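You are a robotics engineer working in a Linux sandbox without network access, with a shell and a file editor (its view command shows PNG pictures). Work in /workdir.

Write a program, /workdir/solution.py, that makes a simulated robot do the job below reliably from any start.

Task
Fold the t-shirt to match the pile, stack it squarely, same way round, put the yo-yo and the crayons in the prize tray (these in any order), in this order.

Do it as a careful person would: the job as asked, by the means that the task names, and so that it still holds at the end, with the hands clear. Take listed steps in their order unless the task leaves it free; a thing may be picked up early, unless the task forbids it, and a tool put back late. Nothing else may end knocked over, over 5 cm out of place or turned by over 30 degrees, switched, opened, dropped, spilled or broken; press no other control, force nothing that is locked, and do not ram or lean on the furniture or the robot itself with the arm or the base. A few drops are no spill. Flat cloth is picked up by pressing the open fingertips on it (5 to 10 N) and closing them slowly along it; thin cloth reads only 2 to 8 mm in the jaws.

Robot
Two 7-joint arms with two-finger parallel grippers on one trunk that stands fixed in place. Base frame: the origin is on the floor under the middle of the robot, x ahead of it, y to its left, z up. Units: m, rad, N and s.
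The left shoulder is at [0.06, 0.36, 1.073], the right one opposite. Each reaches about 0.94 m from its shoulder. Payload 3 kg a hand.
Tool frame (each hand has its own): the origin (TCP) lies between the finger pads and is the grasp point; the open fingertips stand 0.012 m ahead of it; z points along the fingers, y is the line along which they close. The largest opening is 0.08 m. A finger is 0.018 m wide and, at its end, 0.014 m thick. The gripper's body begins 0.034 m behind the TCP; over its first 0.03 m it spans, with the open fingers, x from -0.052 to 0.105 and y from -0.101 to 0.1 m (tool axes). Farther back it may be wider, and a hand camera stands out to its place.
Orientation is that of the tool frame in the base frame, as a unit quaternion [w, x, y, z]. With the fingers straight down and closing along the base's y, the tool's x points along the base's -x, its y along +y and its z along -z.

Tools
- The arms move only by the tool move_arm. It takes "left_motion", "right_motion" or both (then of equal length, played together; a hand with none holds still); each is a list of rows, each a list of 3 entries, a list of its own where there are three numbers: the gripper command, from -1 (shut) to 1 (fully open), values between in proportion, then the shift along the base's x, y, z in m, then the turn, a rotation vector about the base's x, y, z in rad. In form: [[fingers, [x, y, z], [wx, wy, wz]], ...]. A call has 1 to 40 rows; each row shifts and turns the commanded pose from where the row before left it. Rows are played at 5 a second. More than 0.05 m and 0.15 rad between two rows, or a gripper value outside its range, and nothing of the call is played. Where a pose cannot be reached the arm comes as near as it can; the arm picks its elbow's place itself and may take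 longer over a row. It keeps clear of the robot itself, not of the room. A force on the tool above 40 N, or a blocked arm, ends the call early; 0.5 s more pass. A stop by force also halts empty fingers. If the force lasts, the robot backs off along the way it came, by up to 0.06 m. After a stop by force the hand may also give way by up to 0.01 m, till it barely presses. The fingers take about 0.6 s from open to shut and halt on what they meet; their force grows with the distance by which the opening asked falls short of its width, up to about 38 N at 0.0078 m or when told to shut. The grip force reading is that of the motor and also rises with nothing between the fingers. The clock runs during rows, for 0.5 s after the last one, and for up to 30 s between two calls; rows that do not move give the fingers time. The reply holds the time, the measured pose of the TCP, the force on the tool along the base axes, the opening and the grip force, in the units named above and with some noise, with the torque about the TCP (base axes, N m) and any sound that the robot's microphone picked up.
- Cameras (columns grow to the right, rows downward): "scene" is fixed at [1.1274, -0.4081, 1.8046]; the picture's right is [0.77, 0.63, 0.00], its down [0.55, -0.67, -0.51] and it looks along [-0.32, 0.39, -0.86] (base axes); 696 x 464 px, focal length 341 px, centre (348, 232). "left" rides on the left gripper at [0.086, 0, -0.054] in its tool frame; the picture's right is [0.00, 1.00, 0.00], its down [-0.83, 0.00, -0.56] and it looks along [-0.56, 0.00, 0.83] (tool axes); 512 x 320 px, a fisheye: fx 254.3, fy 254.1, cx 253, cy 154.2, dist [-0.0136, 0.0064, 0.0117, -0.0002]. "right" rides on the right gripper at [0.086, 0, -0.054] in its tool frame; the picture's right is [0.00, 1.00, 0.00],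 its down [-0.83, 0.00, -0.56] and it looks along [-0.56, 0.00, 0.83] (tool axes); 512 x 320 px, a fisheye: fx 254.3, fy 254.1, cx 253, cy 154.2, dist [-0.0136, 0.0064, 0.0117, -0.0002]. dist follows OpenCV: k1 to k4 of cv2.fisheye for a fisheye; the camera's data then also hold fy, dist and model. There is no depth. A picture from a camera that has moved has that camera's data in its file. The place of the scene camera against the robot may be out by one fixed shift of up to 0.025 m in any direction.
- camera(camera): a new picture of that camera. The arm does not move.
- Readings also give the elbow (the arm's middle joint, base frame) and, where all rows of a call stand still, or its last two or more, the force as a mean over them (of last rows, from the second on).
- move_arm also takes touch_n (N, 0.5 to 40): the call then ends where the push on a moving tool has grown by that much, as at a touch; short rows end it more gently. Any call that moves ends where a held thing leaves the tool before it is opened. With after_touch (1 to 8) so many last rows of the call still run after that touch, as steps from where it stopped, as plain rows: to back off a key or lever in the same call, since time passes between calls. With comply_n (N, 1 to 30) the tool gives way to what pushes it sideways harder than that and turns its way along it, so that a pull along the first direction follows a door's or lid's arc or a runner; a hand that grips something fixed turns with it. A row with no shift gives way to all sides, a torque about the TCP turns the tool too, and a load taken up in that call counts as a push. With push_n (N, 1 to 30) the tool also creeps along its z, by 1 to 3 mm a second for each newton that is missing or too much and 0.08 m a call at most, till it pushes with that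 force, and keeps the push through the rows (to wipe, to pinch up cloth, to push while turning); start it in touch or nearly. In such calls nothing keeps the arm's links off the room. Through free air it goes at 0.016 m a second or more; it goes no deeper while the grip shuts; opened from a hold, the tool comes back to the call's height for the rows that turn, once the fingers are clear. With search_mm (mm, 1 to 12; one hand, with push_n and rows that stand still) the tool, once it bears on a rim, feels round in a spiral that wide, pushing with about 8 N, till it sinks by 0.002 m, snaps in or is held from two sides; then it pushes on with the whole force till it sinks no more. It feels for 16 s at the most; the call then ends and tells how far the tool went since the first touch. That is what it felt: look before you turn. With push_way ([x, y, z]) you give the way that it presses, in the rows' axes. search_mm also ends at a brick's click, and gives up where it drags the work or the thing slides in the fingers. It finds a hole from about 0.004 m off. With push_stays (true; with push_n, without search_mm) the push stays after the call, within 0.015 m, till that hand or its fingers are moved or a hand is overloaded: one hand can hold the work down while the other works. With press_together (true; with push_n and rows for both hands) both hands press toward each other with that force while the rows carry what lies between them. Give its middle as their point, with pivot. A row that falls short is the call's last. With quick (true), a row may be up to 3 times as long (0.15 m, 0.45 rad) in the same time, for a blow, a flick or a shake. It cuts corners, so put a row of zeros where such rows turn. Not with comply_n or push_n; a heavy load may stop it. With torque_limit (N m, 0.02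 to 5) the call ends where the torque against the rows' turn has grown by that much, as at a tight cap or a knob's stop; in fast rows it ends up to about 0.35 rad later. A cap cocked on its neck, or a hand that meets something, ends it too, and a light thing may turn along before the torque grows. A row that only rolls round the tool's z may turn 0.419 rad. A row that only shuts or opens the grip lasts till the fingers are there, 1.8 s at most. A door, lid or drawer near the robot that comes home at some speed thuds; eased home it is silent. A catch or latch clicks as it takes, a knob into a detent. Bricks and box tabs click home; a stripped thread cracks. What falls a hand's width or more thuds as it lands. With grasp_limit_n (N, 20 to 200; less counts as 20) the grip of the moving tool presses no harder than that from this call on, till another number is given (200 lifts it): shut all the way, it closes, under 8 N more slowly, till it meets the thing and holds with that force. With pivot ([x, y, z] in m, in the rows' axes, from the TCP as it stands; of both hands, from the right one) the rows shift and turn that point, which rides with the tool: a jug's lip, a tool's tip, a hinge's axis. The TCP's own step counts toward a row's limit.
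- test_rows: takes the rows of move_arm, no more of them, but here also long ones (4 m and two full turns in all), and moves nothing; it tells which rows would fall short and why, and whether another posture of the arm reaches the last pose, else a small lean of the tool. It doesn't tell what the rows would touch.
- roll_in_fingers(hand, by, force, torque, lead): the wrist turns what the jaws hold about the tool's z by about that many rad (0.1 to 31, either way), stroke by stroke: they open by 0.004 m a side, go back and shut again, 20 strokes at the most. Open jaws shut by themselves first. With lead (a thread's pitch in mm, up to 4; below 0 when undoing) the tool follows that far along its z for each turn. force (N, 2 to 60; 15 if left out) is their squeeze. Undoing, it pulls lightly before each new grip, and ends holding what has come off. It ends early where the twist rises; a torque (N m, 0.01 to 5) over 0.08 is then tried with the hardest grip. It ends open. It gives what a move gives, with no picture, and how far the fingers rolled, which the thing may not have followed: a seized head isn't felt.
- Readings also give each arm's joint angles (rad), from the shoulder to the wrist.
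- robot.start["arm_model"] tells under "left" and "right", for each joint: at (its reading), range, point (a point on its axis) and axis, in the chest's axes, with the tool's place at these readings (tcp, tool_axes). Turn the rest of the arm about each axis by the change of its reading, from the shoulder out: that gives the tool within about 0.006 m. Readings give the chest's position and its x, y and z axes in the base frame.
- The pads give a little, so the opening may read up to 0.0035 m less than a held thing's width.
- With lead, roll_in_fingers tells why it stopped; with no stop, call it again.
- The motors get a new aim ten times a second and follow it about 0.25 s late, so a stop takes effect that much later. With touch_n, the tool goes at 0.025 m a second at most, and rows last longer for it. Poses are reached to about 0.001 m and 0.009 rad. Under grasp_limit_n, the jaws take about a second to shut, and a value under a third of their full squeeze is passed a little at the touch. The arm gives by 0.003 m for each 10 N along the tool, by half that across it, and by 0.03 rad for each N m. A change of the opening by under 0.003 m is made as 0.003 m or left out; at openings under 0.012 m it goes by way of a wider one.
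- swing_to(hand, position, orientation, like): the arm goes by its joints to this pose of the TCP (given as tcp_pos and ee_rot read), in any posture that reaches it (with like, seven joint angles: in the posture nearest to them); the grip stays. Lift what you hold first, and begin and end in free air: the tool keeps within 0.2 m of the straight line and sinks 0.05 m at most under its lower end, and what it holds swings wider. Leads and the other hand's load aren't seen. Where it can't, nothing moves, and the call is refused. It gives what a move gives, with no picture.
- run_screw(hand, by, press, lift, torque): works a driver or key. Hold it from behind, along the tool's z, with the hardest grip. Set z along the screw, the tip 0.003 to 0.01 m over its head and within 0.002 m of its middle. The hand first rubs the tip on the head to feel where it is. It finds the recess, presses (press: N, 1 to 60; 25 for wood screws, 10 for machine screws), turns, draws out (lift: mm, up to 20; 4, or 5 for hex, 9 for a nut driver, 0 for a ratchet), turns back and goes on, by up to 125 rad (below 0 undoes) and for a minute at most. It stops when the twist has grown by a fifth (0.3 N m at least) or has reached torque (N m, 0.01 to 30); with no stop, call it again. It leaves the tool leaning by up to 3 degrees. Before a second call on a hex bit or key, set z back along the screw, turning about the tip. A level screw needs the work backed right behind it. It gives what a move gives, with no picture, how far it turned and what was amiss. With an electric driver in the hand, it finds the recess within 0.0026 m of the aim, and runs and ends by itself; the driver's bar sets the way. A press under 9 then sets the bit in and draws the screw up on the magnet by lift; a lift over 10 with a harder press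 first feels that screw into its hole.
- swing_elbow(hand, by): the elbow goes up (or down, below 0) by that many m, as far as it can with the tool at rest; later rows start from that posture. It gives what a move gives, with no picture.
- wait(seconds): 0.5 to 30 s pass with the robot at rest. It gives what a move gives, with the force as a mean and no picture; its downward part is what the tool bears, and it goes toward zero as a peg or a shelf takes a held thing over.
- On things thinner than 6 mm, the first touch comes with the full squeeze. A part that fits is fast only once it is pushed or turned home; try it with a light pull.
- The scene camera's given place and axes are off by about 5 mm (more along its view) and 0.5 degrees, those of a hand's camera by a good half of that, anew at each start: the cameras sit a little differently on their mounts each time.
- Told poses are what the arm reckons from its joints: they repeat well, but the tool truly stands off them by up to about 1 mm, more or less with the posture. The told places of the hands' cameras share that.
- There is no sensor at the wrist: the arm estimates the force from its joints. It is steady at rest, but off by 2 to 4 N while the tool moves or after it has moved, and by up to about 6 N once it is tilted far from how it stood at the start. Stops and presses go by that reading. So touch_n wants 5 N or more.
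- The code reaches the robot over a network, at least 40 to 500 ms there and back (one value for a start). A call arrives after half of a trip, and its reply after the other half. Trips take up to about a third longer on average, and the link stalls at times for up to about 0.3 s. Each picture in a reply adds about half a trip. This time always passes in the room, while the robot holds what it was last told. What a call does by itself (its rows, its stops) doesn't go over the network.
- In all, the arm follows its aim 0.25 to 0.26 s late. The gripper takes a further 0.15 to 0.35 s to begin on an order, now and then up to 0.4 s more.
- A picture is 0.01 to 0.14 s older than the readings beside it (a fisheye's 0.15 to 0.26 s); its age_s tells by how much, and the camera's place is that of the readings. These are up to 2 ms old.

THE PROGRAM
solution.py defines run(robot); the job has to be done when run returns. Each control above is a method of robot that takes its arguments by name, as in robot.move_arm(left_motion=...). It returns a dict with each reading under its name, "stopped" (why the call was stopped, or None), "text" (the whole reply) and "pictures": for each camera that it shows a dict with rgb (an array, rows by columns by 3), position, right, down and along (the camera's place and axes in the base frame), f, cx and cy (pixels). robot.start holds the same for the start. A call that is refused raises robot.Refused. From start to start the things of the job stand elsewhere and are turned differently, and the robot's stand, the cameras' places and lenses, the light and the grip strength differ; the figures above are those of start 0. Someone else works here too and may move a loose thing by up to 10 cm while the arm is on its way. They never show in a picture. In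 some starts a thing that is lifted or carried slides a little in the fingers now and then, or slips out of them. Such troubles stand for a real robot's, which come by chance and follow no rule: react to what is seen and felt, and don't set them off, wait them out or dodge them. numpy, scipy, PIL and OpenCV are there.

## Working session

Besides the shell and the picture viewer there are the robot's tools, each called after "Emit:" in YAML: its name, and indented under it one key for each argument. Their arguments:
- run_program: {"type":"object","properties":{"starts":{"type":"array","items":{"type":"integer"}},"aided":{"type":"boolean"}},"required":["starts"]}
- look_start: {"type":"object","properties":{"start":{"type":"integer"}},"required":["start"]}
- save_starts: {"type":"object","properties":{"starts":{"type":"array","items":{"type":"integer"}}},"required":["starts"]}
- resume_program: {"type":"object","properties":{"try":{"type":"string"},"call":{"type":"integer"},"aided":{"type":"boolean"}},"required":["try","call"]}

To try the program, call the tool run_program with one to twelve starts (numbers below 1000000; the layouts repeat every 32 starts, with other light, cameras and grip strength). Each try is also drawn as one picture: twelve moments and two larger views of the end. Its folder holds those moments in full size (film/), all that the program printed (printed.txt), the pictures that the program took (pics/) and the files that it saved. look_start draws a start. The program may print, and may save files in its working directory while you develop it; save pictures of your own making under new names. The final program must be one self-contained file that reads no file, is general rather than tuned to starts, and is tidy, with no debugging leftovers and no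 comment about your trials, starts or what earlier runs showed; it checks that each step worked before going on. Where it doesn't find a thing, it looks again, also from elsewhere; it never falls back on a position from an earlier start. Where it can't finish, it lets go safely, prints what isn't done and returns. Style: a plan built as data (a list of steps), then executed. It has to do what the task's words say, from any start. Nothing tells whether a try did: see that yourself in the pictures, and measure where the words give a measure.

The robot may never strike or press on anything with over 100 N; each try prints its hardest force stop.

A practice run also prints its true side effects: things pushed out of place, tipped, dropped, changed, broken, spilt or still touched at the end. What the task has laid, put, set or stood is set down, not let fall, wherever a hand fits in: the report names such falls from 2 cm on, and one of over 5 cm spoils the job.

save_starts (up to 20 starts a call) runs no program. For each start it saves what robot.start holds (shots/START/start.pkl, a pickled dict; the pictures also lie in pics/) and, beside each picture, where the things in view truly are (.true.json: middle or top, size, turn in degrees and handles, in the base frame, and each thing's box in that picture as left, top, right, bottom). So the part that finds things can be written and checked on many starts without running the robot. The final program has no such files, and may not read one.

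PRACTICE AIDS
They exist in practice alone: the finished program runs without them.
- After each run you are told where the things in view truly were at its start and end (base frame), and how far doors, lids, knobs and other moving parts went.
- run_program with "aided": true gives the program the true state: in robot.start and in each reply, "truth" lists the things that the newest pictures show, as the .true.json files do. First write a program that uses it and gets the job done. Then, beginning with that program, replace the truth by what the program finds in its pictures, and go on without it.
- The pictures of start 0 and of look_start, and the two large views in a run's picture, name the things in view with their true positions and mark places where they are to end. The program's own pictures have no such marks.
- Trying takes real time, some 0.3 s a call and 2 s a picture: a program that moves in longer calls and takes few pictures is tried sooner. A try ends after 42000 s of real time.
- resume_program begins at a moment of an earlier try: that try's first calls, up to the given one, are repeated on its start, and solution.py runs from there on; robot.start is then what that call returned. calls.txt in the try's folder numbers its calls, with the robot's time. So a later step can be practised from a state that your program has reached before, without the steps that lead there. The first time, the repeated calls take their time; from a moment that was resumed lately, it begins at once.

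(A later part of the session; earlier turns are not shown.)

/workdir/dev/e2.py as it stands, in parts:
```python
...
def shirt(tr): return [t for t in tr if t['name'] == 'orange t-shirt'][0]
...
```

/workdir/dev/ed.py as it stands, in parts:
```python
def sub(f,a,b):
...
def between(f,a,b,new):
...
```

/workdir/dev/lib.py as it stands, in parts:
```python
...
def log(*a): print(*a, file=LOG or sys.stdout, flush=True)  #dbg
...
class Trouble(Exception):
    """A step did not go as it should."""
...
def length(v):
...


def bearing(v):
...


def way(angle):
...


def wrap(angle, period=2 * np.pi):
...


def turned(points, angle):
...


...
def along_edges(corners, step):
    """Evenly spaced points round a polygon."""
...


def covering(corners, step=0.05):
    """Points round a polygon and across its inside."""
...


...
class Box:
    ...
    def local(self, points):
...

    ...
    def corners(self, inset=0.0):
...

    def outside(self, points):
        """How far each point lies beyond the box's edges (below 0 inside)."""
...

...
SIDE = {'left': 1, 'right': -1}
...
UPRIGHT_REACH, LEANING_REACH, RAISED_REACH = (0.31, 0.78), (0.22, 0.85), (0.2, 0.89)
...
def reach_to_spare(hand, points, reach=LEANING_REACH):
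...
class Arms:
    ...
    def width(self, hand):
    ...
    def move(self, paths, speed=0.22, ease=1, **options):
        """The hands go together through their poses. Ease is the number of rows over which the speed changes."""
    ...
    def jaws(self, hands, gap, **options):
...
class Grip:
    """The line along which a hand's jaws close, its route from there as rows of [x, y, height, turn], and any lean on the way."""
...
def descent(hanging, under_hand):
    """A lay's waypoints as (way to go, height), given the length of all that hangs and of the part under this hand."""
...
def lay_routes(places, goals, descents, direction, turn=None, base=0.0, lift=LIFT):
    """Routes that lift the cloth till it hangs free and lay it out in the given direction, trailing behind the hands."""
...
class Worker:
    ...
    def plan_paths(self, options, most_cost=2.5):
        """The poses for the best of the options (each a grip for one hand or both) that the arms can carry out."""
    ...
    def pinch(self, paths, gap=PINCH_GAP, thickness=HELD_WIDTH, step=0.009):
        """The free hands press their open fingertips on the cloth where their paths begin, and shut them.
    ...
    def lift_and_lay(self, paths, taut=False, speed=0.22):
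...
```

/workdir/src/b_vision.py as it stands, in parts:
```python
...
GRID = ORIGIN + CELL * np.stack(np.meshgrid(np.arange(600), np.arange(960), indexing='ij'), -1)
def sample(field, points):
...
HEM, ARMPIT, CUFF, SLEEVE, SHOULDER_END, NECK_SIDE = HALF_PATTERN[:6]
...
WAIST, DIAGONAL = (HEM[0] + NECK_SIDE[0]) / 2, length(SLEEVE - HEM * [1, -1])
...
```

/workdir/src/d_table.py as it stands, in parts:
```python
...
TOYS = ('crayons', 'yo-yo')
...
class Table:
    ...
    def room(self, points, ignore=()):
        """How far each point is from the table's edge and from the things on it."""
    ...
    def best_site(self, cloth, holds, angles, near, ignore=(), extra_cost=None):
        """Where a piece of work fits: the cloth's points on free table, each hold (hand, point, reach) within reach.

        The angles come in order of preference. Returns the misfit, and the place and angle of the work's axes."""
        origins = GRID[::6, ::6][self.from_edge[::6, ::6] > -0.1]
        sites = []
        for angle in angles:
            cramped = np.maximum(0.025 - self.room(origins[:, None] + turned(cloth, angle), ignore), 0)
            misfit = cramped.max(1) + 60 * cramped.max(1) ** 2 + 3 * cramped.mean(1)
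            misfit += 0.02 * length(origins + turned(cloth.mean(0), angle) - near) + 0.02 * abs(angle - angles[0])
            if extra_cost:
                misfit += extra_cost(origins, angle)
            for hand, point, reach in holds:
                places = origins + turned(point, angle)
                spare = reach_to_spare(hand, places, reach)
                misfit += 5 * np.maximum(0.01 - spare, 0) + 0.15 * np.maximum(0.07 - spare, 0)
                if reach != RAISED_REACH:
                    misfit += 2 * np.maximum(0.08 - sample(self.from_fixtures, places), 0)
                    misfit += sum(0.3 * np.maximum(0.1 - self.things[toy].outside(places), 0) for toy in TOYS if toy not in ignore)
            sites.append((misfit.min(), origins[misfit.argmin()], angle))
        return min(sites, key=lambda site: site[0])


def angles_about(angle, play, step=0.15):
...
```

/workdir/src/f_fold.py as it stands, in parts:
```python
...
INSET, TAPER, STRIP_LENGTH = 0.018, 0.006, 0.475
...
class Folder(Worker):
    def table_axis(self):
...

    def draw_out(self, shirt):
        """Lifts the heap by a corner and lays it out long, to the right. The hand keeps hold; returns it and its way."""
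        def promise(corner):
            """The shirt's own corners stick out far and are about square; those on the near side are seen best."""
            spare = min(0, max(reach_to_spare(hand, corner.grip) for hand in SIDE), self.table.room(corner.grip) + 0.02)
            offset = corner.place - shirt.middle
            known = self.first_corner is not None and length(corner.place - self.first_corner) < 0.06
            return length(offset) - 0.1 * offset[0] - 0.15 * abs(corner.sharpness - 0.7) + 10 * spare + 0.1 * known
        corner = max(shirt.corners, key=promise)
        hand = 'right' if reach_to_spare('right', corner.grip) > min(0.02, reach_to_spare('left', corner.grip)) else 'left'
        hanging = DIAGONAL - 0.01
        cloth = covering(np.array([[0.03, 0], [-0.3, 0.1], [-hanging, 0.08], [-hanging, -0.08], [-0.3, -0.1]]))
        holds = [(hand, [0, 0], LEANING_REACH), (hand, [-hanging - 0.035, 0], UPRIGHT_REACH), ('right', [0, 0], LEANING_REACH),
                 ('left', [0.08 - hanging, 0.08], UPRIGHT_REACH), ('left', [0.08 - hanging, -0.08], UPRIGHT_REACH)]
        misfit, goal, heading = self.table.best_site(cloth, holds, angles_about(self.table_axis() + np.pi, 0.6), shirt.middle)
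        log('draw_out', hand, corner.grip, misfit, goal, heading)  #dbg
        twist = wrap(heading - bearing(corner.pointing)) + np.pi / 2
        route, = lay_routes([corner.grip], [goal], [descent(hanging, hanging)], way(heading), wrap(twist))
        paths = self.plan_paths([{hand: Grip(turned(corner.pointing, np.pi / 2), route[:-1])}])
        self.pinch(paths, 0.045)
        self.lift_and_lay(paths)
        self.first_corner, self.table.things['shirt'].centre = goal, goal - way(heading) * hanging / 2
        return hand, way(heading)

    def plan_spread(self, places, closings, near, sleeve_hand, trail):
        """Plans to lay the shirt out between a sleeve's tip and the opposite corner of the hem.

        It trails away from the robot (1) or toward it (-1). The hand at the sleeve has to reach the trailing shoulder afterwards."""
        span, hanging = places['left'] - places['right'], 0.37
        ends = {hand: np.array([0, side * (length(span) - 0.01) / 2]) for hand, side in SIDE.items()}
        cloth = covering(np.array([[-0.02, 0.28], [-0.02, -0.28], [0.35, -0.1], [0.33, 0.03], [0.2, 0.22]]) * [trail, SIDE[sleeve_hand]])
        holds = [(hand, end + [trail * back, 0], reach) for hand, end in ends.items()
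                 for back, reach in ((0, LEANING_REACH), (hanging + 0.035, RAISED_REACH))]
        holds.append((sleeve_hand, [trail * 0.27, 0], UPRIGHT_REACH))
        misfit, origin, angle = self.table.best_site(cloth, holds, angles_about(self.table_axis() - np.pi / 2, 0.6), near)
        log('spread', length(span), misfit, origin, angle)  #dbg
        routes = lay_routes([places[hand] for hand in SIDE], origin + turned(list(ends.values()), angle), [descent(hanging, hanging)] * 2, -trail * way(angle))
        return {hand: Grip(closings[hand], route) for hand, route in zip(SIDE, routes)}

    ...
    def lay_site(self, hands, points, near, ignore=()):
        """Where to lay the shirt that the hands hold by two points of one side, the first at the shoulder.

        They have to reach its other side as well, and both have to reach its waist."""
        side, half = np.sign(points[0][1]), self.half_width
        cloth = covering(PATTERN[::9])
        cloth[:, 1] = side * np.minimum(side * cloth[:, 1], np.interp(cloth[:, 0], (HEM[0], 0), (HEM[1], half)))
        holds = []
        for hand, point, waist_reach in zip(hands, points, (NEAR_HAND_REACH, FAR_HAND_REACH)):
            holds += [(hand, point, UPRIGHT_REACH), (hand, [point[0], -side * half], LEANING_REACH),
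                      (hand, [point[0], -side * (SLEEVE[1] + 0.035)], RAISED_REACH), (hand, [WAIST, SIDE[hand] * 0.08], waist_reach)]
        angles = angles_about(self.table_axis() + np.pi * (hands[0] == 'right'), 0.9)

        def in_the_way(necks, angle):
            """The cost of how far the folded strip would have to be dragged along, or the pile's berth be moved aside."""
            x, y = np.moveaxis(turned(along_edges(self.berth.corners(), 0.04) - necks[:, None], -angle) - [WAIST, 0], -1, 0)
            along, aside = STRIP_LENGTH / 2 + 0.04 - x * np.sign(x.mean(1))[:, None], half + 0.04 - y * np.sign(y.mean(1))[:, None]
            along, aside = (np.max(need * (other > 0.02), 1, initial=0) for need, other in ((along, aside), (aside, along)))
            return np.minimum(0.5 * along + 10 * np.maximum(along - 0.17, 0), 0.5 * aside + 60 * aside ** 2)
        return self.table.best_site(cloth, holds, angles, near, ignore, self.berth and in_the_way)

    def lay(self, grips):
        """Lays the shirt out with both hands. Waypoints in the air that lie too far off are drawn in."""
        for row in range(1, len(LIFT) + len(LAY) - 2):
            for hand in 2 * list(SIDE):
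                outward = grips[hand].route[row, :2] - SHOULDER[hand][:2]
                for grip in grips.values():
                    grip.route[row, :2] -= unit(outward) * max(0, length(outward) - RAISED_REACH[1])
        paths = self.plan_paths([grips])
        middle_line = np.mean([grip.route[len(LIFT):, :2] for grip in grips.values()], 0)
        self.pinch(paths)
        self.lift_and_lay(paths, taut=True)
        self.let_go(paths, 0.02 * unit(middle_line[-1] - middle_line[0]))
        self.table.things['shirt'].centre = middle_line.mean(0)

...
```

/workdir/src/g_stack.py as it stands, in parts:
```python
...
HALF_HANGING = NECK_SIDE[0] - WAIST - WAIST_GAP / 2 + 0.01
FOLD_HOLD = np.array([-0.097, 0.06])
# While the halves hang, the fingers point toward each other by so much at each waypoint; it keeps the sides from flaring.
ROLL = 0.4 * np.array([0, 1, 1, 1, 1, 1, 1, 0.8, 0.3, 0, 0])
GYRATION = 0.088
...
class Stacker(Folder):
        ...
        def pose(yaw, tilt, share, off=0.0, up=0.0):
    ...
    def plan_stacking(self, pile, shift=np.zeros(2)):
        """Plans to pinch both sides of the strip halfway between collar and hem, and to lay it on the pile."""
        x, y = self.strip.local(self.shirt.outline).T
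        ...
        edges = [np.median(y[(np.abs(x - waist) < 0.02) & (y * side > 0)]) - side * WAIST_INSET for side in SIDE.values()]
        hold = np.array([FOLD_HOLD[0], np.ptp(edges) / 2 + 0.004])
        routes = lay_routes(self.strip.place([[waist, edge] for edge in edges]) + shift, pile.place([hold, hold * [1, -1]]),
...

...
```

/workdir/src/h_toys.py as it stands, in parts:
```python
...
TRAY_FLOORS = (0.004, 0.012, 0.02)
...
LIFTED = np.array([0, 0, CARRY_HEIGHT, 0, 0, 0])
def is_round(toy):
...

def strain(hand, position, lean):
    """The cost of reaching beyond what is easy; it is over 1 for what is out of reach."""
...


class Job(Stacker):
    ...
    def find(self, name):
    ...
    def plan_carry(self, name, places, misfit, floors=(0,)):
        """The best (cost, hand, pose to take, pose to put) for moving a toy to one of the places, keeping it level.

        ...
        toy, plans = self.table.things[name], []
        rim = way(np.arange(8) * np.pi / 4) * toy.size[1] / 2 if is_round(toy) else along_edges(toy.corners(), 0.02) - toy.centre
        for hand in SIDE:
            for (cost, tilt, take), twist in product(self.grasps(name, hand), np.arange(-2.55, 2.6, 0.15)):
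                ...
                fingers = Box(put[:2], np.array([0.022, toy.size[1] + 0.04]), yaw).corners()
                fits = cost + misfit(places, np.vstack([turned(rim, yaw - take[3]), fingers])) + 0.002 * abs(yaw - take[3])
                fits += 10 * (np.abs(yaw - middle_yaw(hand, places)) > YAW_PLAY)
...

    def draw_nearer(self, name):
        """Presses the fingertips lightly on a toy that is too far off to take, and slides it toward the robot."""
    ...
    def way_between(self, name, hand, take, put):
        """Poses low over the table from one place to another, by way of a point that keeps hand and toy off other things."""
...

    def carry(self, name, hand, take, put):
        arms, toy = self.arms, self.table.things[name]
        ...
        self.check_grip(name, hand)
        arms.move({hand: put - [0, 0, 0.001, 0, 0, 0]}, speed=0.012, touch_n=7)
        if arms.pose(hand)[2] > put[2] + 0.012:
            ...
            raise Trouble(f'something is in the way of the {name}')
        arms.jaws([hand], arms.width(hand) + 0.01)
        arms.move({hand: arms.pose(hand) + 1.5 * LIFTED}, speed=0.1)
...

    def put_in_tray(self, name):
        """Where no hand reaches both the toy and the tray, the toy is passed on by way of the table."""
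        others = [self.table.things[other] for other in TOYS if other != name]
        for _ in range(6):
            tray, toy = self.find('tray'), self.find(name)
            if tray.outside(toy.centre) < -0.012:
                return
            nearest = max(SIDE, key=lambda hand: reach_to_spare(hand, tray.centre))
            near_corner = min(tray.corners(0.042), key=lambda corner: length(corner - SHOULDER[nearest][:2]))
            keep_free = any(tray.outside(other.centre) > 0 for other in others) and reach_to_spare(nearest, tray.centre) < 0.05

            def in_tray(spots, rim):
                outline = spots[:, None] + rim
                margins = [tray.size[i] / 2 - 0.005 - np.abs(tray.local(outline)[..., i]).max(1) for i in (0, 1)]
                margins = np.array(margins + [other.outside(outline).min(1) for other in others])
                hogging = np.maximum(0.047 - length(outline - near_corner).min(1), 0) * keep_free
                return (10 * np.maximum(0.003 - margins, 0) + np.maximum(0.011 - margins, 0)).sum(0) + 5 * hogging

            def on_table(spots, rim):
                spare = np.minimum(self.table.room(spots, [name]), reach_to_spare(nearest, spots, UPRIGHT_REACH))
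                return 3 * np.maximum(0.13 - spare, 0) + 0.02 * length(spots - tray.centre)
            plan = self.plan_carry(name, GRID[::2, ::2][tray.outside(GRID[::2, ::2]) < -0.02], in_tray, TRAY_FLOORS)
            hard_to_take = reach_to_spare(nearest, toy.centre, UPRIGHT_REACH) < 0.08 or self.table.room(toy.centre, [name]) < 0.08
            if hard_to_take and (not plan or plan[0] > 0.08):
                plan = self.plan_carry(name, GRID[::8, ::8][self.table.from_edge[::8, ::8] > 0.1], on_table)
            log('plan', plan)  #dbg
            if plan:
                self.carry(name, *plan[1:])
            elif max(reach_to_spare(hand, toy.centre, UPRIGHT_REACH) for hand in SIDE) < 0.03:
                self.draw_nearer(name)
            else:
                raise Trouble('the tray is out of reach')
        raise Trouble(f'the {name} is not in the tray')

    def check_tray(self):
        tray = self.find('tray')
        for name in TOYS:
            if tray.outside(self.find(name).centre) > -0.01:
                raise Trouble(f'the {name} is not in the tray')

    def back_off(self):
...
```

```bash
cd /workdir && cat src/c_arms.py && cat dev/ed.py && cat dev/t_fake.py | head -150
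```

```text
# ---------------------------------------------------------------- the arms
# A pose is [x, y, z, yaw, lean x, lean y]. At yaw 0 the jaws close along y and the camera is on the robot's side;
# the lean is how far, and which way, the fingers point away from straight down.

SIDE = {'left': 1, 'right': -1}
OTHER = {'left': 'right', 'right': 'left'}
SHOULDER = {hand: np.array([0.06, 0.36 * side, 1.073]) for hand, side in SIDE.items()}
WRIST_BACK, WRIST_ASIDE = 0.207, 0.088
EASY_STRETCH, UTMOST_STRETCH, SAFE_STRETCH = (0.26, 0.695), (0.26, 0.714), (0.24, 0.715)
UPRIGHT_REACH, LEANING_REACH, RAISED_REACH = (0.31, 0.78), (0.22, 0.85), (0.2, 0.89)
NEAR_HAND_REACH, FAR_HAND_REACH, STACKING_REACH = (0.33, 0.85), (0.25, 0.77), (0.23, 0.85)
YAW_MIDDLE, YAW_PLAY = -0.785, 2.65
FINGERTIP, WIDE_OPEN = 0.012, 0.08
CAMERA_PLACE, CAMERA_SIGHT = np.array([0.086, 0, -0.054]), unit([-0.36, 0, 0.93])
HAND_BALLS = np.array([[0, 0.065, -0.065], [0, -0.065, -0.065], [0.07, 0, -0.065], [0, 0, -0.14], [0, 0, -0.25]])
BALL_RADII = np.array([0.07, 0.07, 0.07, 0.09, 0.17])
ROW_TIME, OUT_OF_REACH = 0.2, 'out of reach'
LOOKOUT = {hand: np.array([0.52, 0.36 * side, 1.33, 0, -0.42, 0]) for hand, side in SIDE.items()}
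ASIDE = {hand: np.array([0.42, 0.58 * side, 1.25, 0, -0.2, 0]) for hand, side in SIDE.items()}


def tool_axes(pose):
    turn = Rotation.from_rotvec([pose[5], -pose[4], 0]) * Rotation.from_rotvec([0, 0, pose[3]])
    return turn.as_matrix() * [-1, 1, -1]


def overstretch(hand, position, leans, limits=EASY_STRETCH):
    """How much too near to the shoulder, or too far from it, the wrist would be."""
    tilt = length(leans)[..., None]
    fingers = np.concatenate([leans * np.sinc(tilt / np.pi), -np.cos(tilt)], -1)
    arm = position - WRIST_BACK * fingers - SHOULDER[hand]
    stretch = np.hypot((arm * fingers).sum(-1), length(np.cross(arm, fingers)) - WRIST_ASIDE)
    return np.maximum(np.maximum(limits[0] - stretch, stretch - limits[1]), 0)


def pose_at(hand, position, yaw, lean=(0, 0), level=False, limits=EASY_STRETCH):
    """A pose with as little added lean as the reach asks for. A level one keeps both fingertips equally high."""
    position = np.asarray(position, float)
    direction = way(yaw) if level else unit((position - SHOULDER[hand])[:2])
    added = np.linspace(-1.2, 1.2, 241)
    leans = lean + added[:, None] * direction
    allowed = (length(leans) <= max(0.8, length(lean))) & ((leans @ direction <= 0.43) | (not level))
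    cost = overstretch(hand, position, leans, limits) + 1e-3 * np.abs(added) + ~allowed
    return np.r_[position, yaw, leans[cost.argmin()]]


def reach_to_spare(hand, points, reach=LEANING_REACH):
    radius = length(np.asarray(points)[..., :2] - SHOULDER[hand][:2])
    return np.minimum(radius - reach[0], reach[1] - radius)


def middle_yaw(hand, position):
    return bearing(position[..., :2] - SHOULDER[hand][:2]) + SIDE[hand] * YAW_MIDDLE


def yaws_for(hand, position, closing):
    """The yaws within the wrist's range at which the jaws close along the given line."""
    middle = middle_yaw(hand, position)
    offsets = wrap(bearing(closing) + np.array([np.pi, -np.pi]) / 2 - middle)
    return middle + offsets[np.abs(offsets) < YAW_PLAY]


def hand_balls(path):
    """The room that a hand and its wrist want at each pose, as the middles of some balls."""
    return np.array([pose[:3] + HAND_BALLS @ tool_axes(pose).T for pose in path])


def crowding(one, other):
    return np.max(BALL_RADII + BALL_RADII[:, None] - length(one[:, None] - other[:, :, None]), initial=0)


def viewing_pose(hand, target, height):
    """The hand's camera looks at the target from that height: from straight above, or as nearly as the arm reaches."""
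    for share in np.arange(0, 0.7, 0.02):
        eye = target + at_height(share * (SHOULDER[hand] - target), height)
        lean = np.array([np.arctan2(target[0] - eye[0], height) + np.arcsin(CAMERA_SIGHT[0]), 0])
        position = eye - tool_axes(np.r_[eye, 0, lean]) @ CAMERA_PLACE
        if not overstretch(hand, position, lean, (0, EASY_STRETCH[1])):
            break
    return pose_at(hand, position, 0, lean)


def shifted(hand, pose, by):
    return pose_at(hand, pose[:3] + by, pose[3], pose[4:])


class Arms:
    def __init__(self, robot):
        self.robot, self.reading, self.casts = robot, robot.start, {}
        self.gap = {hand: self.width(hand) for hand in SIDE}
        self.gap = {h: 0. if robot.start[h + '_grasp_force'] > 3 else self.gap[h] for h in SIDE}; self.calls = self.shots = 0; self.t0 = time.time(); self.truth = {}  #dbg

    def width(self, hand):
        return self.reading[hand + '_gripper_width']

    def pose(self, hand):
        position = np.array(self.reading[hand + '_tcp_pos'])
        axes = Rotation.from_quat(np.roll(self.reading[hand + '_ee_rot'], -1)).as_matrix()
        lean = axes[:2, 2] / np.sinc(np.arccos(np.clip(-axes[2, 2], -1, 1)) / np.pi)
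        yaw = bearing(-Rotation.from_rotvec([-lean[1], lean[0], 0]).apply(axes[:, 0]))
        middle = middle_yaw(hand, position)
        return np.r_[position, middle + wrap(yaw - middle), lean]

    def rows(self, hand, poses):
        axes = [tool_axes(pose) for pose in poses]
        fingers = float(np.clip(2 * self.gap[hand] / WIDE_OPEN - 1, -1, 1))
        return [[fingers, (poses[i + 1] - poses[i])[:3].tolist(),
                 Rotation.from_matrix(axes[i + 1] @ axes[i].T).as_rotvec().tolist()] for i in range(len(poses) - 1)]

    def play(self, rows, **options):
        """Returns why the rows were cut short, if they were."""
        for first in range(0, max(map(len, rows.values())), 40):
            motions = {hand + '_motion': own[first:first + 40] for hand, own in rows.items()}
            self.reading = self.robot.move_arm(**motions, **options)
            d = self.reading; self.calls += 1; log('%3d %-10s t=%.1f r=%.0f' % (self.calls, [n for n in (sys._getframe(k).f_code.co_name for k in range(2, 7)) if n not in ('play', 'follow', 'move', 'jaws', '<listcomp>')][0][:10], d['clock'], time.time() - self.t0), *['%s %s F%s w%.1f q%s' % (h[0], self.pose(h), d[h + '_contact_force'], d[h + '_gripper_width'] * 1e3, np.round(d[h + '_joint angles'], 1)) for h in rows], (d['stopped'] or '')[:70], [l[:260] for l in d['text'].split('\n') if 'reach' in l or 'sound' in l or 'thud' in l] or '')  #dbg
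            if self.reading['stopped'] or OUT_OF_REACH in self.reading['text']:
                return self.reading['stopped'] or OUT_OF_REACH
        return None

    def move(self, paths, speed=0.22, ease=1, **options):
        """The hands go together through their poses. Ease is the number of rows over which the speed changes."""
        paths = {hand: np.atleast_2d(path) for hand, path in paths.items()}
        count = max(map(len, paths.values()))
        stops = np.stack([np.vstack([self.pose(hand), path] + [path[-1]] * (count - len(path)))
                          for hand, path in paths.items()], 1)
        track = [stops[:1]] * ease
        for start, end in zip(stops, stops[1:]):
            step = end - start
            seconds = max(length(step[:, :3]).max() / speed, length(step[:, 3:] * [1, 1.2, 1.2]).max() / 0.65, ROW_TIME)
            track.append(np.linspace(start, end, int(np.ceil(seconds / ROW_TIME)) + 1)[1:])
        track = np.concatenate(track + [stops[-1:]] * (ease - 1))
        track = np.array([track[i:i + ease].mean(0) for i in range(len(track) - ease + 1)])
        track = np.array([[pose_at(hand, pose[:3], pose[3], pose[4:], limits=SAFE_STRETCH)
                           for hand, pose in zip(paths, poses)] for poses in track])
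        for _ in range(3):
            stopped = self.follow(list(paths), track, **options)
            now = np.array([self.pose(hand) for hand in paths])
            reached = length((track - now)[..., :3]).sum(1).argmin()
            if stopped != OUT_OF_REACH or reached > len(track) - 3:
                break
            track = np.concatenate([[now], track[reached + 2:]])
        if 'touch_n' not in options and length((track[-1] - now)[:, :3]).max() > 0.015:
            raise Trouble(f'a move ended early ({stopped})')
        return stopped

    def follow(self, hands, track, **options):
        steps = np.diff(track, axis=0)
        sizes = np.maximum(length(steps[..., :3]) / 0.049, length(steps[..., 3:] * [1, 1.2, 1.2]) / 0.135).max(1)
        track = np.concatenate([track[:1]] + [np.linspace(*ends, int(size) + 2)[1:] for *ends, size in zip(track, track[1:], sizes)])
        return self.play({hand: self.rows(hand, track[:, i]) for i, hand in enumerate(hands)}, **options)

    def shortfall(self, paths):
        """By how much the arms would miss these poses, going there from where they are. An idle one goes aside."""
        motions, count = {}, max(map(len, paths.values()))
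        for hand in SIDE:
            path = paths.get(hand, [ASIDE[hand]] * count)
            approach = np.linspace(self.pose(hand), shifted(hand, path[0], [0, 0, 0.12]), 7)
            approach[1:] = [pose_at(hand, pose[:3], pose[3], pose[4:]) for pose in approach[1:]]
            motions[hand + '_motion'] = self.rows(hand, [*approach, *path])
        misses = re.findall(r'short by (\S+) m and (\S+) rad', (text := self.robot.test_rows(**motions)['text']))
        self.calls += 1; log('%3d test' % self.calls, [p[0][3:] for p in paths.values()], text[:170].replace('\n', '|'))  #dbg
        return max((float(metres) + 0.1 * float(angle) for metres, angle in misses), default=float('short' in text))

    def jaws(self, hands, gap, **options):
        self.gap.update(dict.fromkeys(hands, gap))
        self.play({hand: self.rows(hand, [self.pose(hand)] * 2) for hand in hands}, **options)

    def touch_down(self, hand, distance, force=6):
        return self.move({hand: self.pose(hand) - [0, 0, distance, 0, 0, 0]}, speed=0.008, touch_n=force)

    def travel(self, goals, safe_z):
        """Through free air: up to the safe height, across, and down. Hands that stand close together draw apart to turn."""
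        def ways_out(poses):
            between = np.sum([SIDE[hand] * at_height(pose, 0) for hand, pose in poses.items()], 0)
            apart = unit(between) * max(0, 0.36 - length(between)) / 2 * (len(poses) == 2)
            for hand, pose in poses.items():
                off_trunk = max(0, 0.3 - pose[0]) * (SIDE[hand] * pose[1] < 0.1)
                raised = shifted(hand, pose, [off_trunk, 0, max(0, safe_z - pose[2])])
                yield [raised, shifted(hand, raised, SIDE[hand] * apart)] if apart.any() else [raised]
        leaving, coming = ways_out({hand: self.pose(hand) for hand in goals}), ways_out(goals)
        self.move({hand: [*out, *back[::-1], goals[hand]] for hand, out, back in zip(goals, leaving, coming)}, ease=2)

    def untwist(self, hand):
        """Brings the elbow back over the line from shoulder to hand if it has wandered off. The hand has to be in free air."""
        joints, pose = self.reading[hand + '_joint angles'], self.pose(hand)
        swing = -SIDE[hand] * float(bearing(pose[:3] - SHOULDER[hand]))
        if abs(joints[2]) > 0.55:
            like = [swing, 0, 0, joints[3], 0, joints[5], float(np.clip(swing + SIDE[hand] * pose[3], -2.8, 2.8))]
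            with suppress(self.robot.Refused):
                self.calls += 1  #dbg
                self.reading = self.robot.swing_to(hand=hand, position=self.reading[hand + '_tcp_pos'],
                                                   orientation=self.reading[hand + '_ee_rot'], like=like)
            log('%3d untwist' % self.calls, hand, self.reading['clock'], np.round(joints, 1), np.round(self.reading[hand + '_joint angles'], 1), self.pose(hand) - pose, self.reading['stopped'])  #dbg

    def picture(self, hand):
        if self.width(hand) < WIDE_OPEN - 0.003:
            self.jaws([hand], WIDE_OPEN)
        reply = self.robot.camera(camera=hand)
        self.calls += 1; self.shots += 1; p = reply['pictures'][hand]; name = 'p%03d_%s' % (self.shots, hand); pickle.dump(dict(p, truth=reply.get('truth')), open(name + '.pkl', 'wb')); cv2.imwrite(name + '.png', p['rgb'][..., ::-1]); log('%3d' % self.calls, name, *[{k: v for k, v in t.items() if k not in ('name', 'box', 'corners')} for t in reply.get('truth') or [] if t['name'] == 'orange t-shirt'])  #dbg
        picture = Picture(reply['pictures'][hand], self.casts.get(hand))
        self.casts[hand] = picture.cast
        return picture


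def sub(f,a,b):
    f='/workdir/'+f; s=open(f).read(); assert a in s,(f,a[:60]); open(f,'w').write(s.replace(a,b))
def between(f,a,b,new):
    f='/workdir/'+f; s=open(f).read(); i=s.index(a); j=s.index(b,i) if b else len(s); open(f,'w').write(s[:i]+new+s[j:])
import sys,os,time,io,contextlib,traceback
sys.path.insert(0,'/workdir/dev')
import lib
from lib import *
from fake import Fake
from multiprocessing import Pool
REAL=lib.attempt; from pickle import dump as pickle_dump
def one(st):
    os.chdir('/workdir'); r=Fake(st); d='tmp/f_start%d'%st; os.makedirs(d,exist_ok=True); os.chdir(d); t=time.time(); lib.LOG=open('log.txt','w'); out=io.StringIO()
    for f in os.listdir('.'):
        if f!='log.txt': os.remove(f)
    if len(sys.argv)>4: lib.pickle=type('P',(),{'dump':staticmethod(lambda *a:0)})
    from plot import plot
    def attempt(job,action,real=REAL):
        ok=real(job,action)
        if job.table and 'pile' in job.table.things and not os.path.exists('plot.png') and (not ok or action is Job.fetch_pile):
            plot(job,str(st)); job.arms.robot.Refused; pickle_dump(job,open('job.pkl','wb'))
            if os.environ.get('STOP'): raise SystemExit
        return ok
    lib.attempt=attempt
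    try:
        with contextlib.redirect_stdout(out): run(r)
    except SystemExit: pass
    except Exception: out.write(traceback.format_exc()[-700:])
    ok=[r.th['tray'].outside(r.th[n].centre)<-.02 for n in TOYS]; e=r.th['pile'].local(r.xy)
    return '%d %.0fs sim%.0f %s toys%s off%s %s'%(st,time.time()-t,r.d['clock'],' '.join(r.events),sum(ok),np.round((e.max(0)+e.min(0))/2,3),out.getvalue().strip().replace('\n','|'))
if __name__=='__main__':
    S=sorted(map(int,os.listdir('/workdir/shots'))) if sys.argv[1]=='all' else list(map(int,sys.argv[1:]))
    if sys.argv[1]=='all': sys.argv+=[0]*4
    cv2.setNumThreads(1)
    with Pool(2) as p:
        for l in p.imap(one,S): print(l,flush=True)
```

```bash
cd /workdir && cat > tmp/e1.py <<'EOF'
import sys; sys.path.insert(0,'/workdir/dev')
from ed import *
# 1 stack
sub('src/g_stack.py',"FOLD_HOLD = np.array([-0.097, 0.06])","FOLD_HOLD = np.array([-0.09, 0.06])")
sub('src/g_stack.py',"ROLL = 0.4 * ","ROLL = 0.22 * ")
sub('src/g_stack.py',"np.ptp(edges) / 2 + 0.004]","np.ptp(edges) / 2 + 0.005]")
# 3 lay site
sub('src/f_fold.py',"(HEM[0], 0), (HEM[1], half)))","(HEM[0], 0), (HEM[1] + 0.01, half + 0.025)))")
between('src/f_fold.py',"        def in_the_way(necks, angle):","    def lay(self, grips):",'''        def in_the_way(necks, angle):
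            """The cost of how far the folded strip would have to be dragged along, or the pile's berth be moved aside."""
            x, y = np.moveaxis(turned(along_edges(self.berth.corners(), 0.04) - necks[:, None], -angle) - [WAIST, 0], -1, 0)
            along, aside = STRIP_LENGTH / 2 + 0.04 - x * np.sign(x.mean(1))[:, None], half + 0.04 - y * np.sign(y.mean(1))[:, None]
            along, aside = (np.max(need * (other > 0.02), 1, initial=0) for need, other in ((along, aside), (aside, along)))
            return np.minimum(0.5 * along + 10 * np.maximum(along - 0.17, 0), 0.5 * aside + 60 * aside ** 2)

        def drawback(necks, angle):
            overhang = np.maximum(0.02 - sample(self.table.from_edge, necks[:, None] + turned(cloth, angle)).min(1), 0)
            return 5 * overhang + (in_the_way(necks, angle) if self.berth else 0)
        return self.table.best_site(cloth, holds, angles, near, ignore, drawback)

''')
sub('src/d_table.py',"misfit += 5 * np.maximum(0.01 - spare, 0)","misfit += (1.5 if reach == RAISED_REACH else 5) * np.maximum(0.01 - spare, 0)")
between('src/f_fold.py',"    def draw_out(self, shirt):","    def plan_spread(",'''    def plan_drawing_out(self, shirt, corner):
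        hand = 'right' if reach_to_spare('right', corner.grip) > min(0.02, reach_to_spare('left', corner.grip)) else 'left'
        hanging = DIAGONAL - 0.01
        cloth = covering(np.array([[0.03, 0], [-0.3, 0.1], [-hanging, 0.08], [-hanging, -0.08], [-0.3, -0.1]]))
        holds = [(hand, [0, 0], LEANING_REACH), (hand, [-hanging - 0.035, 0], UPRIGHT_REACH), ('right', [0, 0], LEANING_REACH),
                 ('left', [0.08 - hanging, 0.08], UPRIGHT_REACH), ('left', [0.08 - hanging, -0.08], UPRIGHT_REACH)]
        misfit, goal, heading = self.table.best_site(cloth, holds, angles_about(self.table_axis() + np.pi, 0.6), shirt.middle)
        log('draw_out', hand, corner.grip, misfit, goal, heading)  #dbg
        twist = wrap(heading - bearing(corner.pointing)) + np.pi / 2
        route, = lay_routes([corner.grip], [goal], [descent(hanging, hanging)], way(heading), wrap(twist))
        return self.plan_paths([{hand: Grip(turned(corner.pointing, np.pi / 2), route[:-1])}]), goal, way(heading)

    def draw_out(self, shirt):
        """Lifts the heap by a corner and lays it out long, to the right. The hand keeps hold; returns it and its way."""
        def promise(corner):
            """The shirt's own corners stick out far and are about square; those on the near side are seen best."""
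            spare = min(0, max(reach_to_spare(hand, corner.grip) for hand in SIDE), self.table.room(corner.grip) + 0.02)
            offset = corner.place - shirt.middle
            known = self.first_corner is not None and length(corner.place - self.first_corner) < 0.06
            return length(offset) - 0.1 * offset[0] - 0.15 * abs(corner.sharpness - 0.7) + 10 * spare + 0.1 * known
        for corner in sorted(shirt.corners, key=promise, reverse=True):
            with suppress(OutOfReach):
                paths, goal, direction = self.plan_drawing_out(shirt, corner)
                self.pinch(paths, 0.045)
                self.lift_and_lay(paths)
                self.first_corner, self.table.things['shirt'].centre = goal, goal - direction * DIAGONAL / 2
                return *paths, direction
        raise Trouble('no corner of the shirt is within reach')

''')
# 2 tray
between('src/h_toys.py',"    def put_in_tray(self, name):","    def check_tray(self):",'''    def put_in_tray(self, name):
        """The first toy has to leave room for the second. Where no hand reaches both a toy and the tray, the toy is
        passed on by way of the table."""
        others, shifted_in_tray = [self.table.things[other] for other in TOYS if other != name], False
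        for _ in range(6):
            tray, toy = self.find('tray'), self.find(name)
            nearest = max(SIDE, key=lambda hand: reach_to_spare(hand, tray.centre))
            nooks, is_first = tray.corners(0.042), any(tray.outside(other.centre) > 0 for other in others)
            remote = 4 * np.maximum(0.03 - reach_to_spare(nearest, nooks), 0)

            def room_left(outlines):
                return length(outlines[..., None, :] - nooks).min(-2)

            def in_tray(spots, rim):
                outline = spots[:, None] + rim
                margins = [tray.size[i] / 2 - 0.005 - np.abs(tray.local(outline)[..., i]).max(1) for i in (0, 1)]
                margins = np.array(margins + [other.outside(outline).min(1) for other in others])
                hogging = np.min(np.interp(room_left(outline), (0, 0.047, 0.06), (0.24, 0.006, 0)) + remote - remote.min(), -1)
                return (10 * np.maximum(0.003 - margins, 0) + np.maximum(0.011 - margins, 0)).sum(0) + is_first * hogging

            def on_table(spots, rim):
                spare = np.minimum(self.table.room(spots, [name]), reach_to_spare(nearest, spots, UPRIGHT_REACH))
                return 3 * np.maximum(0.13 - spare, 0) + 0.02 * length(spots - tray.centre)
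            inside = tray.outside(toy.centre) < -0.012
            if inside and (shifted_in_tray or not is_first or room_left(toy.centre + rim_of(toy)).max() > 0.036):
                return
            plan = self.plan_carry(name, GRID[::2, ::2][tray.outside(GRID[::2, ::2]) < -0.02], in_tray, TRAY_FLOORS)
            hard_to_take = reach_to_spare(nearest, toy.centre, UPRIGHT_REACH) < 0.08 or self.table.room(toy.centre, [name]) < 0.08
            if hard_to_take and not inside and (not plan or plan[0] > 0.08):
                plan = self.plan_carry(name, GRID[::8, ::8][self.table.from_edge[::8, ::8] > 0.1], on_table)
            log('plan', plan)  #dbg
            shifted_in_tray = inside
            if plan:
                self.carry(name, *plan[1:])
            elif inside:
                return
            elif max(reach_to_spare(hand, toy.centre, UPRIGHT_REACH) for hand in SIDE) < 0.03:
                self.draw_nearer(name)
            else:
                raise Trouble('the tray is out of reach')
        raise Trouble(f'the {name} is not in the tray')

''')
sub('src/h_toys.py',"def strain(hand",'''def rim_of(toy):
    """Points round a toy, from its middle."""
    return way(np.arange(8) * np.pi / 4) * toy.size[1] / 2 if is_round(toy) else along_edges(toy.corners(), 0.02) - toy.centre


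def strain(hand''')
sub('src/h_toys.py',"""        rim = way(np.arange(8) * np.pi / 4) * toy.size[1] / 2 if is_round(toy) else along_edges(toy.corners(), 0.02) - toy.centre
""","")
sub('src/h_toys.py',"np.vstack([turned(rim, yaw - take[3]), fingers])","np.vstack([turned(rim_of(toy), yaw - take[3]), fingers])")
between('src/h_toys.py',"        arms.move({hand: put - [0, 0, 0.001, 0, 0, 0]}","        arms.jaws([hand], arms.width(hand) + 0.01)",'''        if not self.set_down(hand, put):
            arms.move({hand: self.way_between(name, hand, put, take)}, speed=0.15, ease=2)
            raise Trouble(f'something is in the way of the {name}')
''')
sub('src/h_toys.py',"    def carry(self, name, hand, take, put):",'''    def set_down(self, hand, put):
        """Lowers the hand. Where it meets something, it tries again a little nearer to the tray's middle."""
        arms, tray = self.arms, self.table.things['tray']
        inward = -np.sign(tray.local(put[:2]))
        for nudge in np.array([[0, 0], [0.007, 0.007], [0.007, -0.007]]):
            spot = put + np.pad(turned(nudge * inward, tray.angle), (0, 4))
            if nudge.any():
                arms.move({hand: [arms.pose(hand) + LIFTED / 4, spot + LIFTED]}, speed=0.05)
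            arms.move({hand: spot - [0, 0, 0.001, 0, 0, 0]}, speed=0.012, touch_n=7)
            if arms.pose(hand)[2] < put[2] + 0.012:
                return True
        return False

    def carry(self, name, hand, take, put):''')
EOF
python3 tmp/e1.py && python3 dev/build.py lib && OMP_NUM_THREADS=1 timeout 570 python3 dev/t_fake.py 202 362 0 96 358 6 326 330 46 55 359 360 72 40 336 31 107 21 2>&1 | cut -c1-260
```

```text
202 24s sim459 one diag flat side strip turned cl17 cr37 yl17 yr29 toys2 off[0.015 0.005] All done.
362 25s sim459 one diag flat side strip turned cl17 cr37 yl17 yr29 toys2 off[0.015 0.005] All done.
0 24s sim431 diag flat side strip turned cl17 cr29 yl17 yr37 toys1 off[0.016 0.005] All done.
96 25s sim471 yl17 diag flat side strip one!yo-yo turned cl17 cr29 yl17 yr37 toys2 off[0.016 0.005] All done.
358 30s sim445 cl17 yl17 diag flat side strip one turned cl17 cr21 yl17 yr21 toys2 off[0.014 0.005] All done.
6 29s sim446 cl17 yl17 diag flat side strip one turned cl17 cr21 yl17 yr21 toys2 off[0.014 0.005] All done.
326 30s sim444 cl17 yl17 diag flat side strip one turned cl17 cr21 yl17 yr21 toys2 off[0.014 0.004] All done.
330 25s sim435 yl17 one diag flat side strip one turned cl17 cr21 yl17 yr21 toys2 off[0.015 0.005] All done.
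46 24s sim350 yl17 one diag flat side strip turned cl17 cr21 yl21 toys2 off[0.015 0.005] All done.
55 27s sim397 yl17 one diag flat side strip turned cl17 cr21 yl17 yl21 toys2 off[0.016 0.005] All done.
359 28s sim401 yl17 one diag flat side strip turned cl17 cr21 yl17 yr21 toys2 off[0.015 0.005] All done.
360 26s sim402 cr17 yr17 diag flat side strip one!edge turned cr21 yr21 toys2 off[0.015 0.005] All done.
72 26s sim397 cr17 yr17 diag flat side strip one!edge turned cr21 yr21 toys2 off[0.015 0.005] All done.
40 27s sim398 cr17 yr17 diag flat side strip one!edge turned cr17 cr29 yr21 toys2 off[0.015 0.004] Trouble: the pile is out of reach|Trouble: the pile is out of reach|Trouble: the pile is out of reach|Not done: slide the pile back
336 29s sim390 cr17 yr17 diag flat!leaf side strip one!edge turned cr21 yr21 toys2 off[0.015 0.005] All done.
31 31s sim405 cl17 yr17 cr17 diag flat side strip turned cr21 yr21 toys2 off[0.015 0.005] All done.
107 34s sim424 cl17 yr17 cr17 diag flat side strip turned cr17 cr21 yr21 toys2 off[0.015 0.004] All done.
21 27s sim405 yr17 diag flat side strip turned cl17 cr21 yr21 toys2 off[0.016 0.005] All done.
```

```bash
cd /workdir && grep -n "carry\|found\|plan " tmp/f_start0/log.txt | tail -8 | cut -c1-250; grep -n "berth\|push\|final\|trouble" tmp/f_start40/log.txt | cut -c1-220; python3 dev/mont.py tmp/m.png 1 3 tmp/f_start{202,0,96,360,40,336}/plot.png
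```

```text
238:169 carry      t=408.6 r=23 r [ 0.931 -0.28   0.82   2.627  0.609 -0.345] F[0.0, 0.0, 0.0] w54.0 q[ 0.5 -0.3  0.2  2.4  0.   1.   0.7]  
240:171 carry      t=413.8 r=23 r [ 0.931 -0.28   0.777  2.627  0.609 -0.345] F[0.0, 0.0, 0.0] w64.0 q[ 0.5 -0.3  0.2  2.4  0.   1.   0.7]  
241:172 carry      t=415.3 r=23 r [ 0.931 -0.28   0.84   2.627  0.609 -0.345] F[0.0, 0.0, 0.0] w64.0 q[ 0.5 -0.3  0.2  2.4  0.   1.   0.7]  
244:   found tray Box(centre=array([ 0.965, -0.322]), size=array([0.179, 0.136]), angle=np.float64(1.0141970571279082))
247:   found yo-yo Box(centre=array([ 0.93 , -0.279]), size=array([0.07 , 0.052]), angle=np.float64(3.141592653589793))
251:   found tray Box(centre=array([ 0.965, -0.322]), size=array([0.179, 0.136]), angle=np.float64(1.0164888404039758))
254:   found crayons Box(centre=array([ 0.923, -0.347]), size=array([0.102, 0.041]), angle=np.float64(0.07982998472983371))
257:   found yo-yo Box(centre=array([ 0.929, -0.28 ]), size=array([0.068, 0.055]), angle=np.float64(3.141592653589793))
22:berth Box(centre=array([ 0.469, -0.357]), size=array([0.252, 0.223]), angle=np.float64(0.09859134707581818))
128:berth Box(centre=array([ 0.489, -0.377]), size=array([0.252, 0.223]), angle=np.float64(0.24859134707581818)) [0.003 0.16 ] [np.float64(0.79), np.float64(0.77)]
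140:push right [ 0.51  -0.897  0.754  1.669 -0.     0.   ] [ 0.508 -0.496  0.754  1.819 -0.     0.   ]
142:105 push_pile  t=246.2 r=19 r [ 0.51  -0.812  0.754  1.702 -0.    -0.   ] F[0.0, 0.0, 0.0] w80.0 q[-0.2 -0.7  0.   2.6 -0.   1.2 -0.2]  
143:106 push_pile  t=254.9 r=19 r [ 0.509 -0.62   0.754  1.773 -0.    -0.   ] F[0.0, 0.0, 0.0] w80.0 q[-0.2 -0.7  0.   2.6 -0.   1.2 -0.2]  
144:107 push_pile  t=260.8 r=19 r [ 0.508 -0.496  0.754  1.819 -0.    -0.   ] F[0.0, 0.0, 0.0] w80.0 q[-0.2 -0.7  0.   2.6 -0.   1.2 -0.2]  
145:108 push_pile  t=262.9 r=19 r [ 0.515 -0.52   0.834  1.819 -0.    -0.   ] F[0.0, 0.0, 0.0] w80.0 q[-0.2 -0.7  0.   2.6 -0.   1.2 -0.2]  
166:final [0.251 0.221] [-0.117 -0.103] [0.119 0.105] size [0.237 0.208] out/edge/mid/turn [0.002 0.009 0.001 0.011] widths [0.205 0.206 0.208]
168:trouble the pile is out of reach
171:final [-0.033  0.392] 0.14647989367870284 size [0.237 0.208]
173:trouble the pile is out of reach
176:final [-0.033  0.392] 0.14647989367870284 size [0.237 0.208]
178:trouble the pile is out of reach
```

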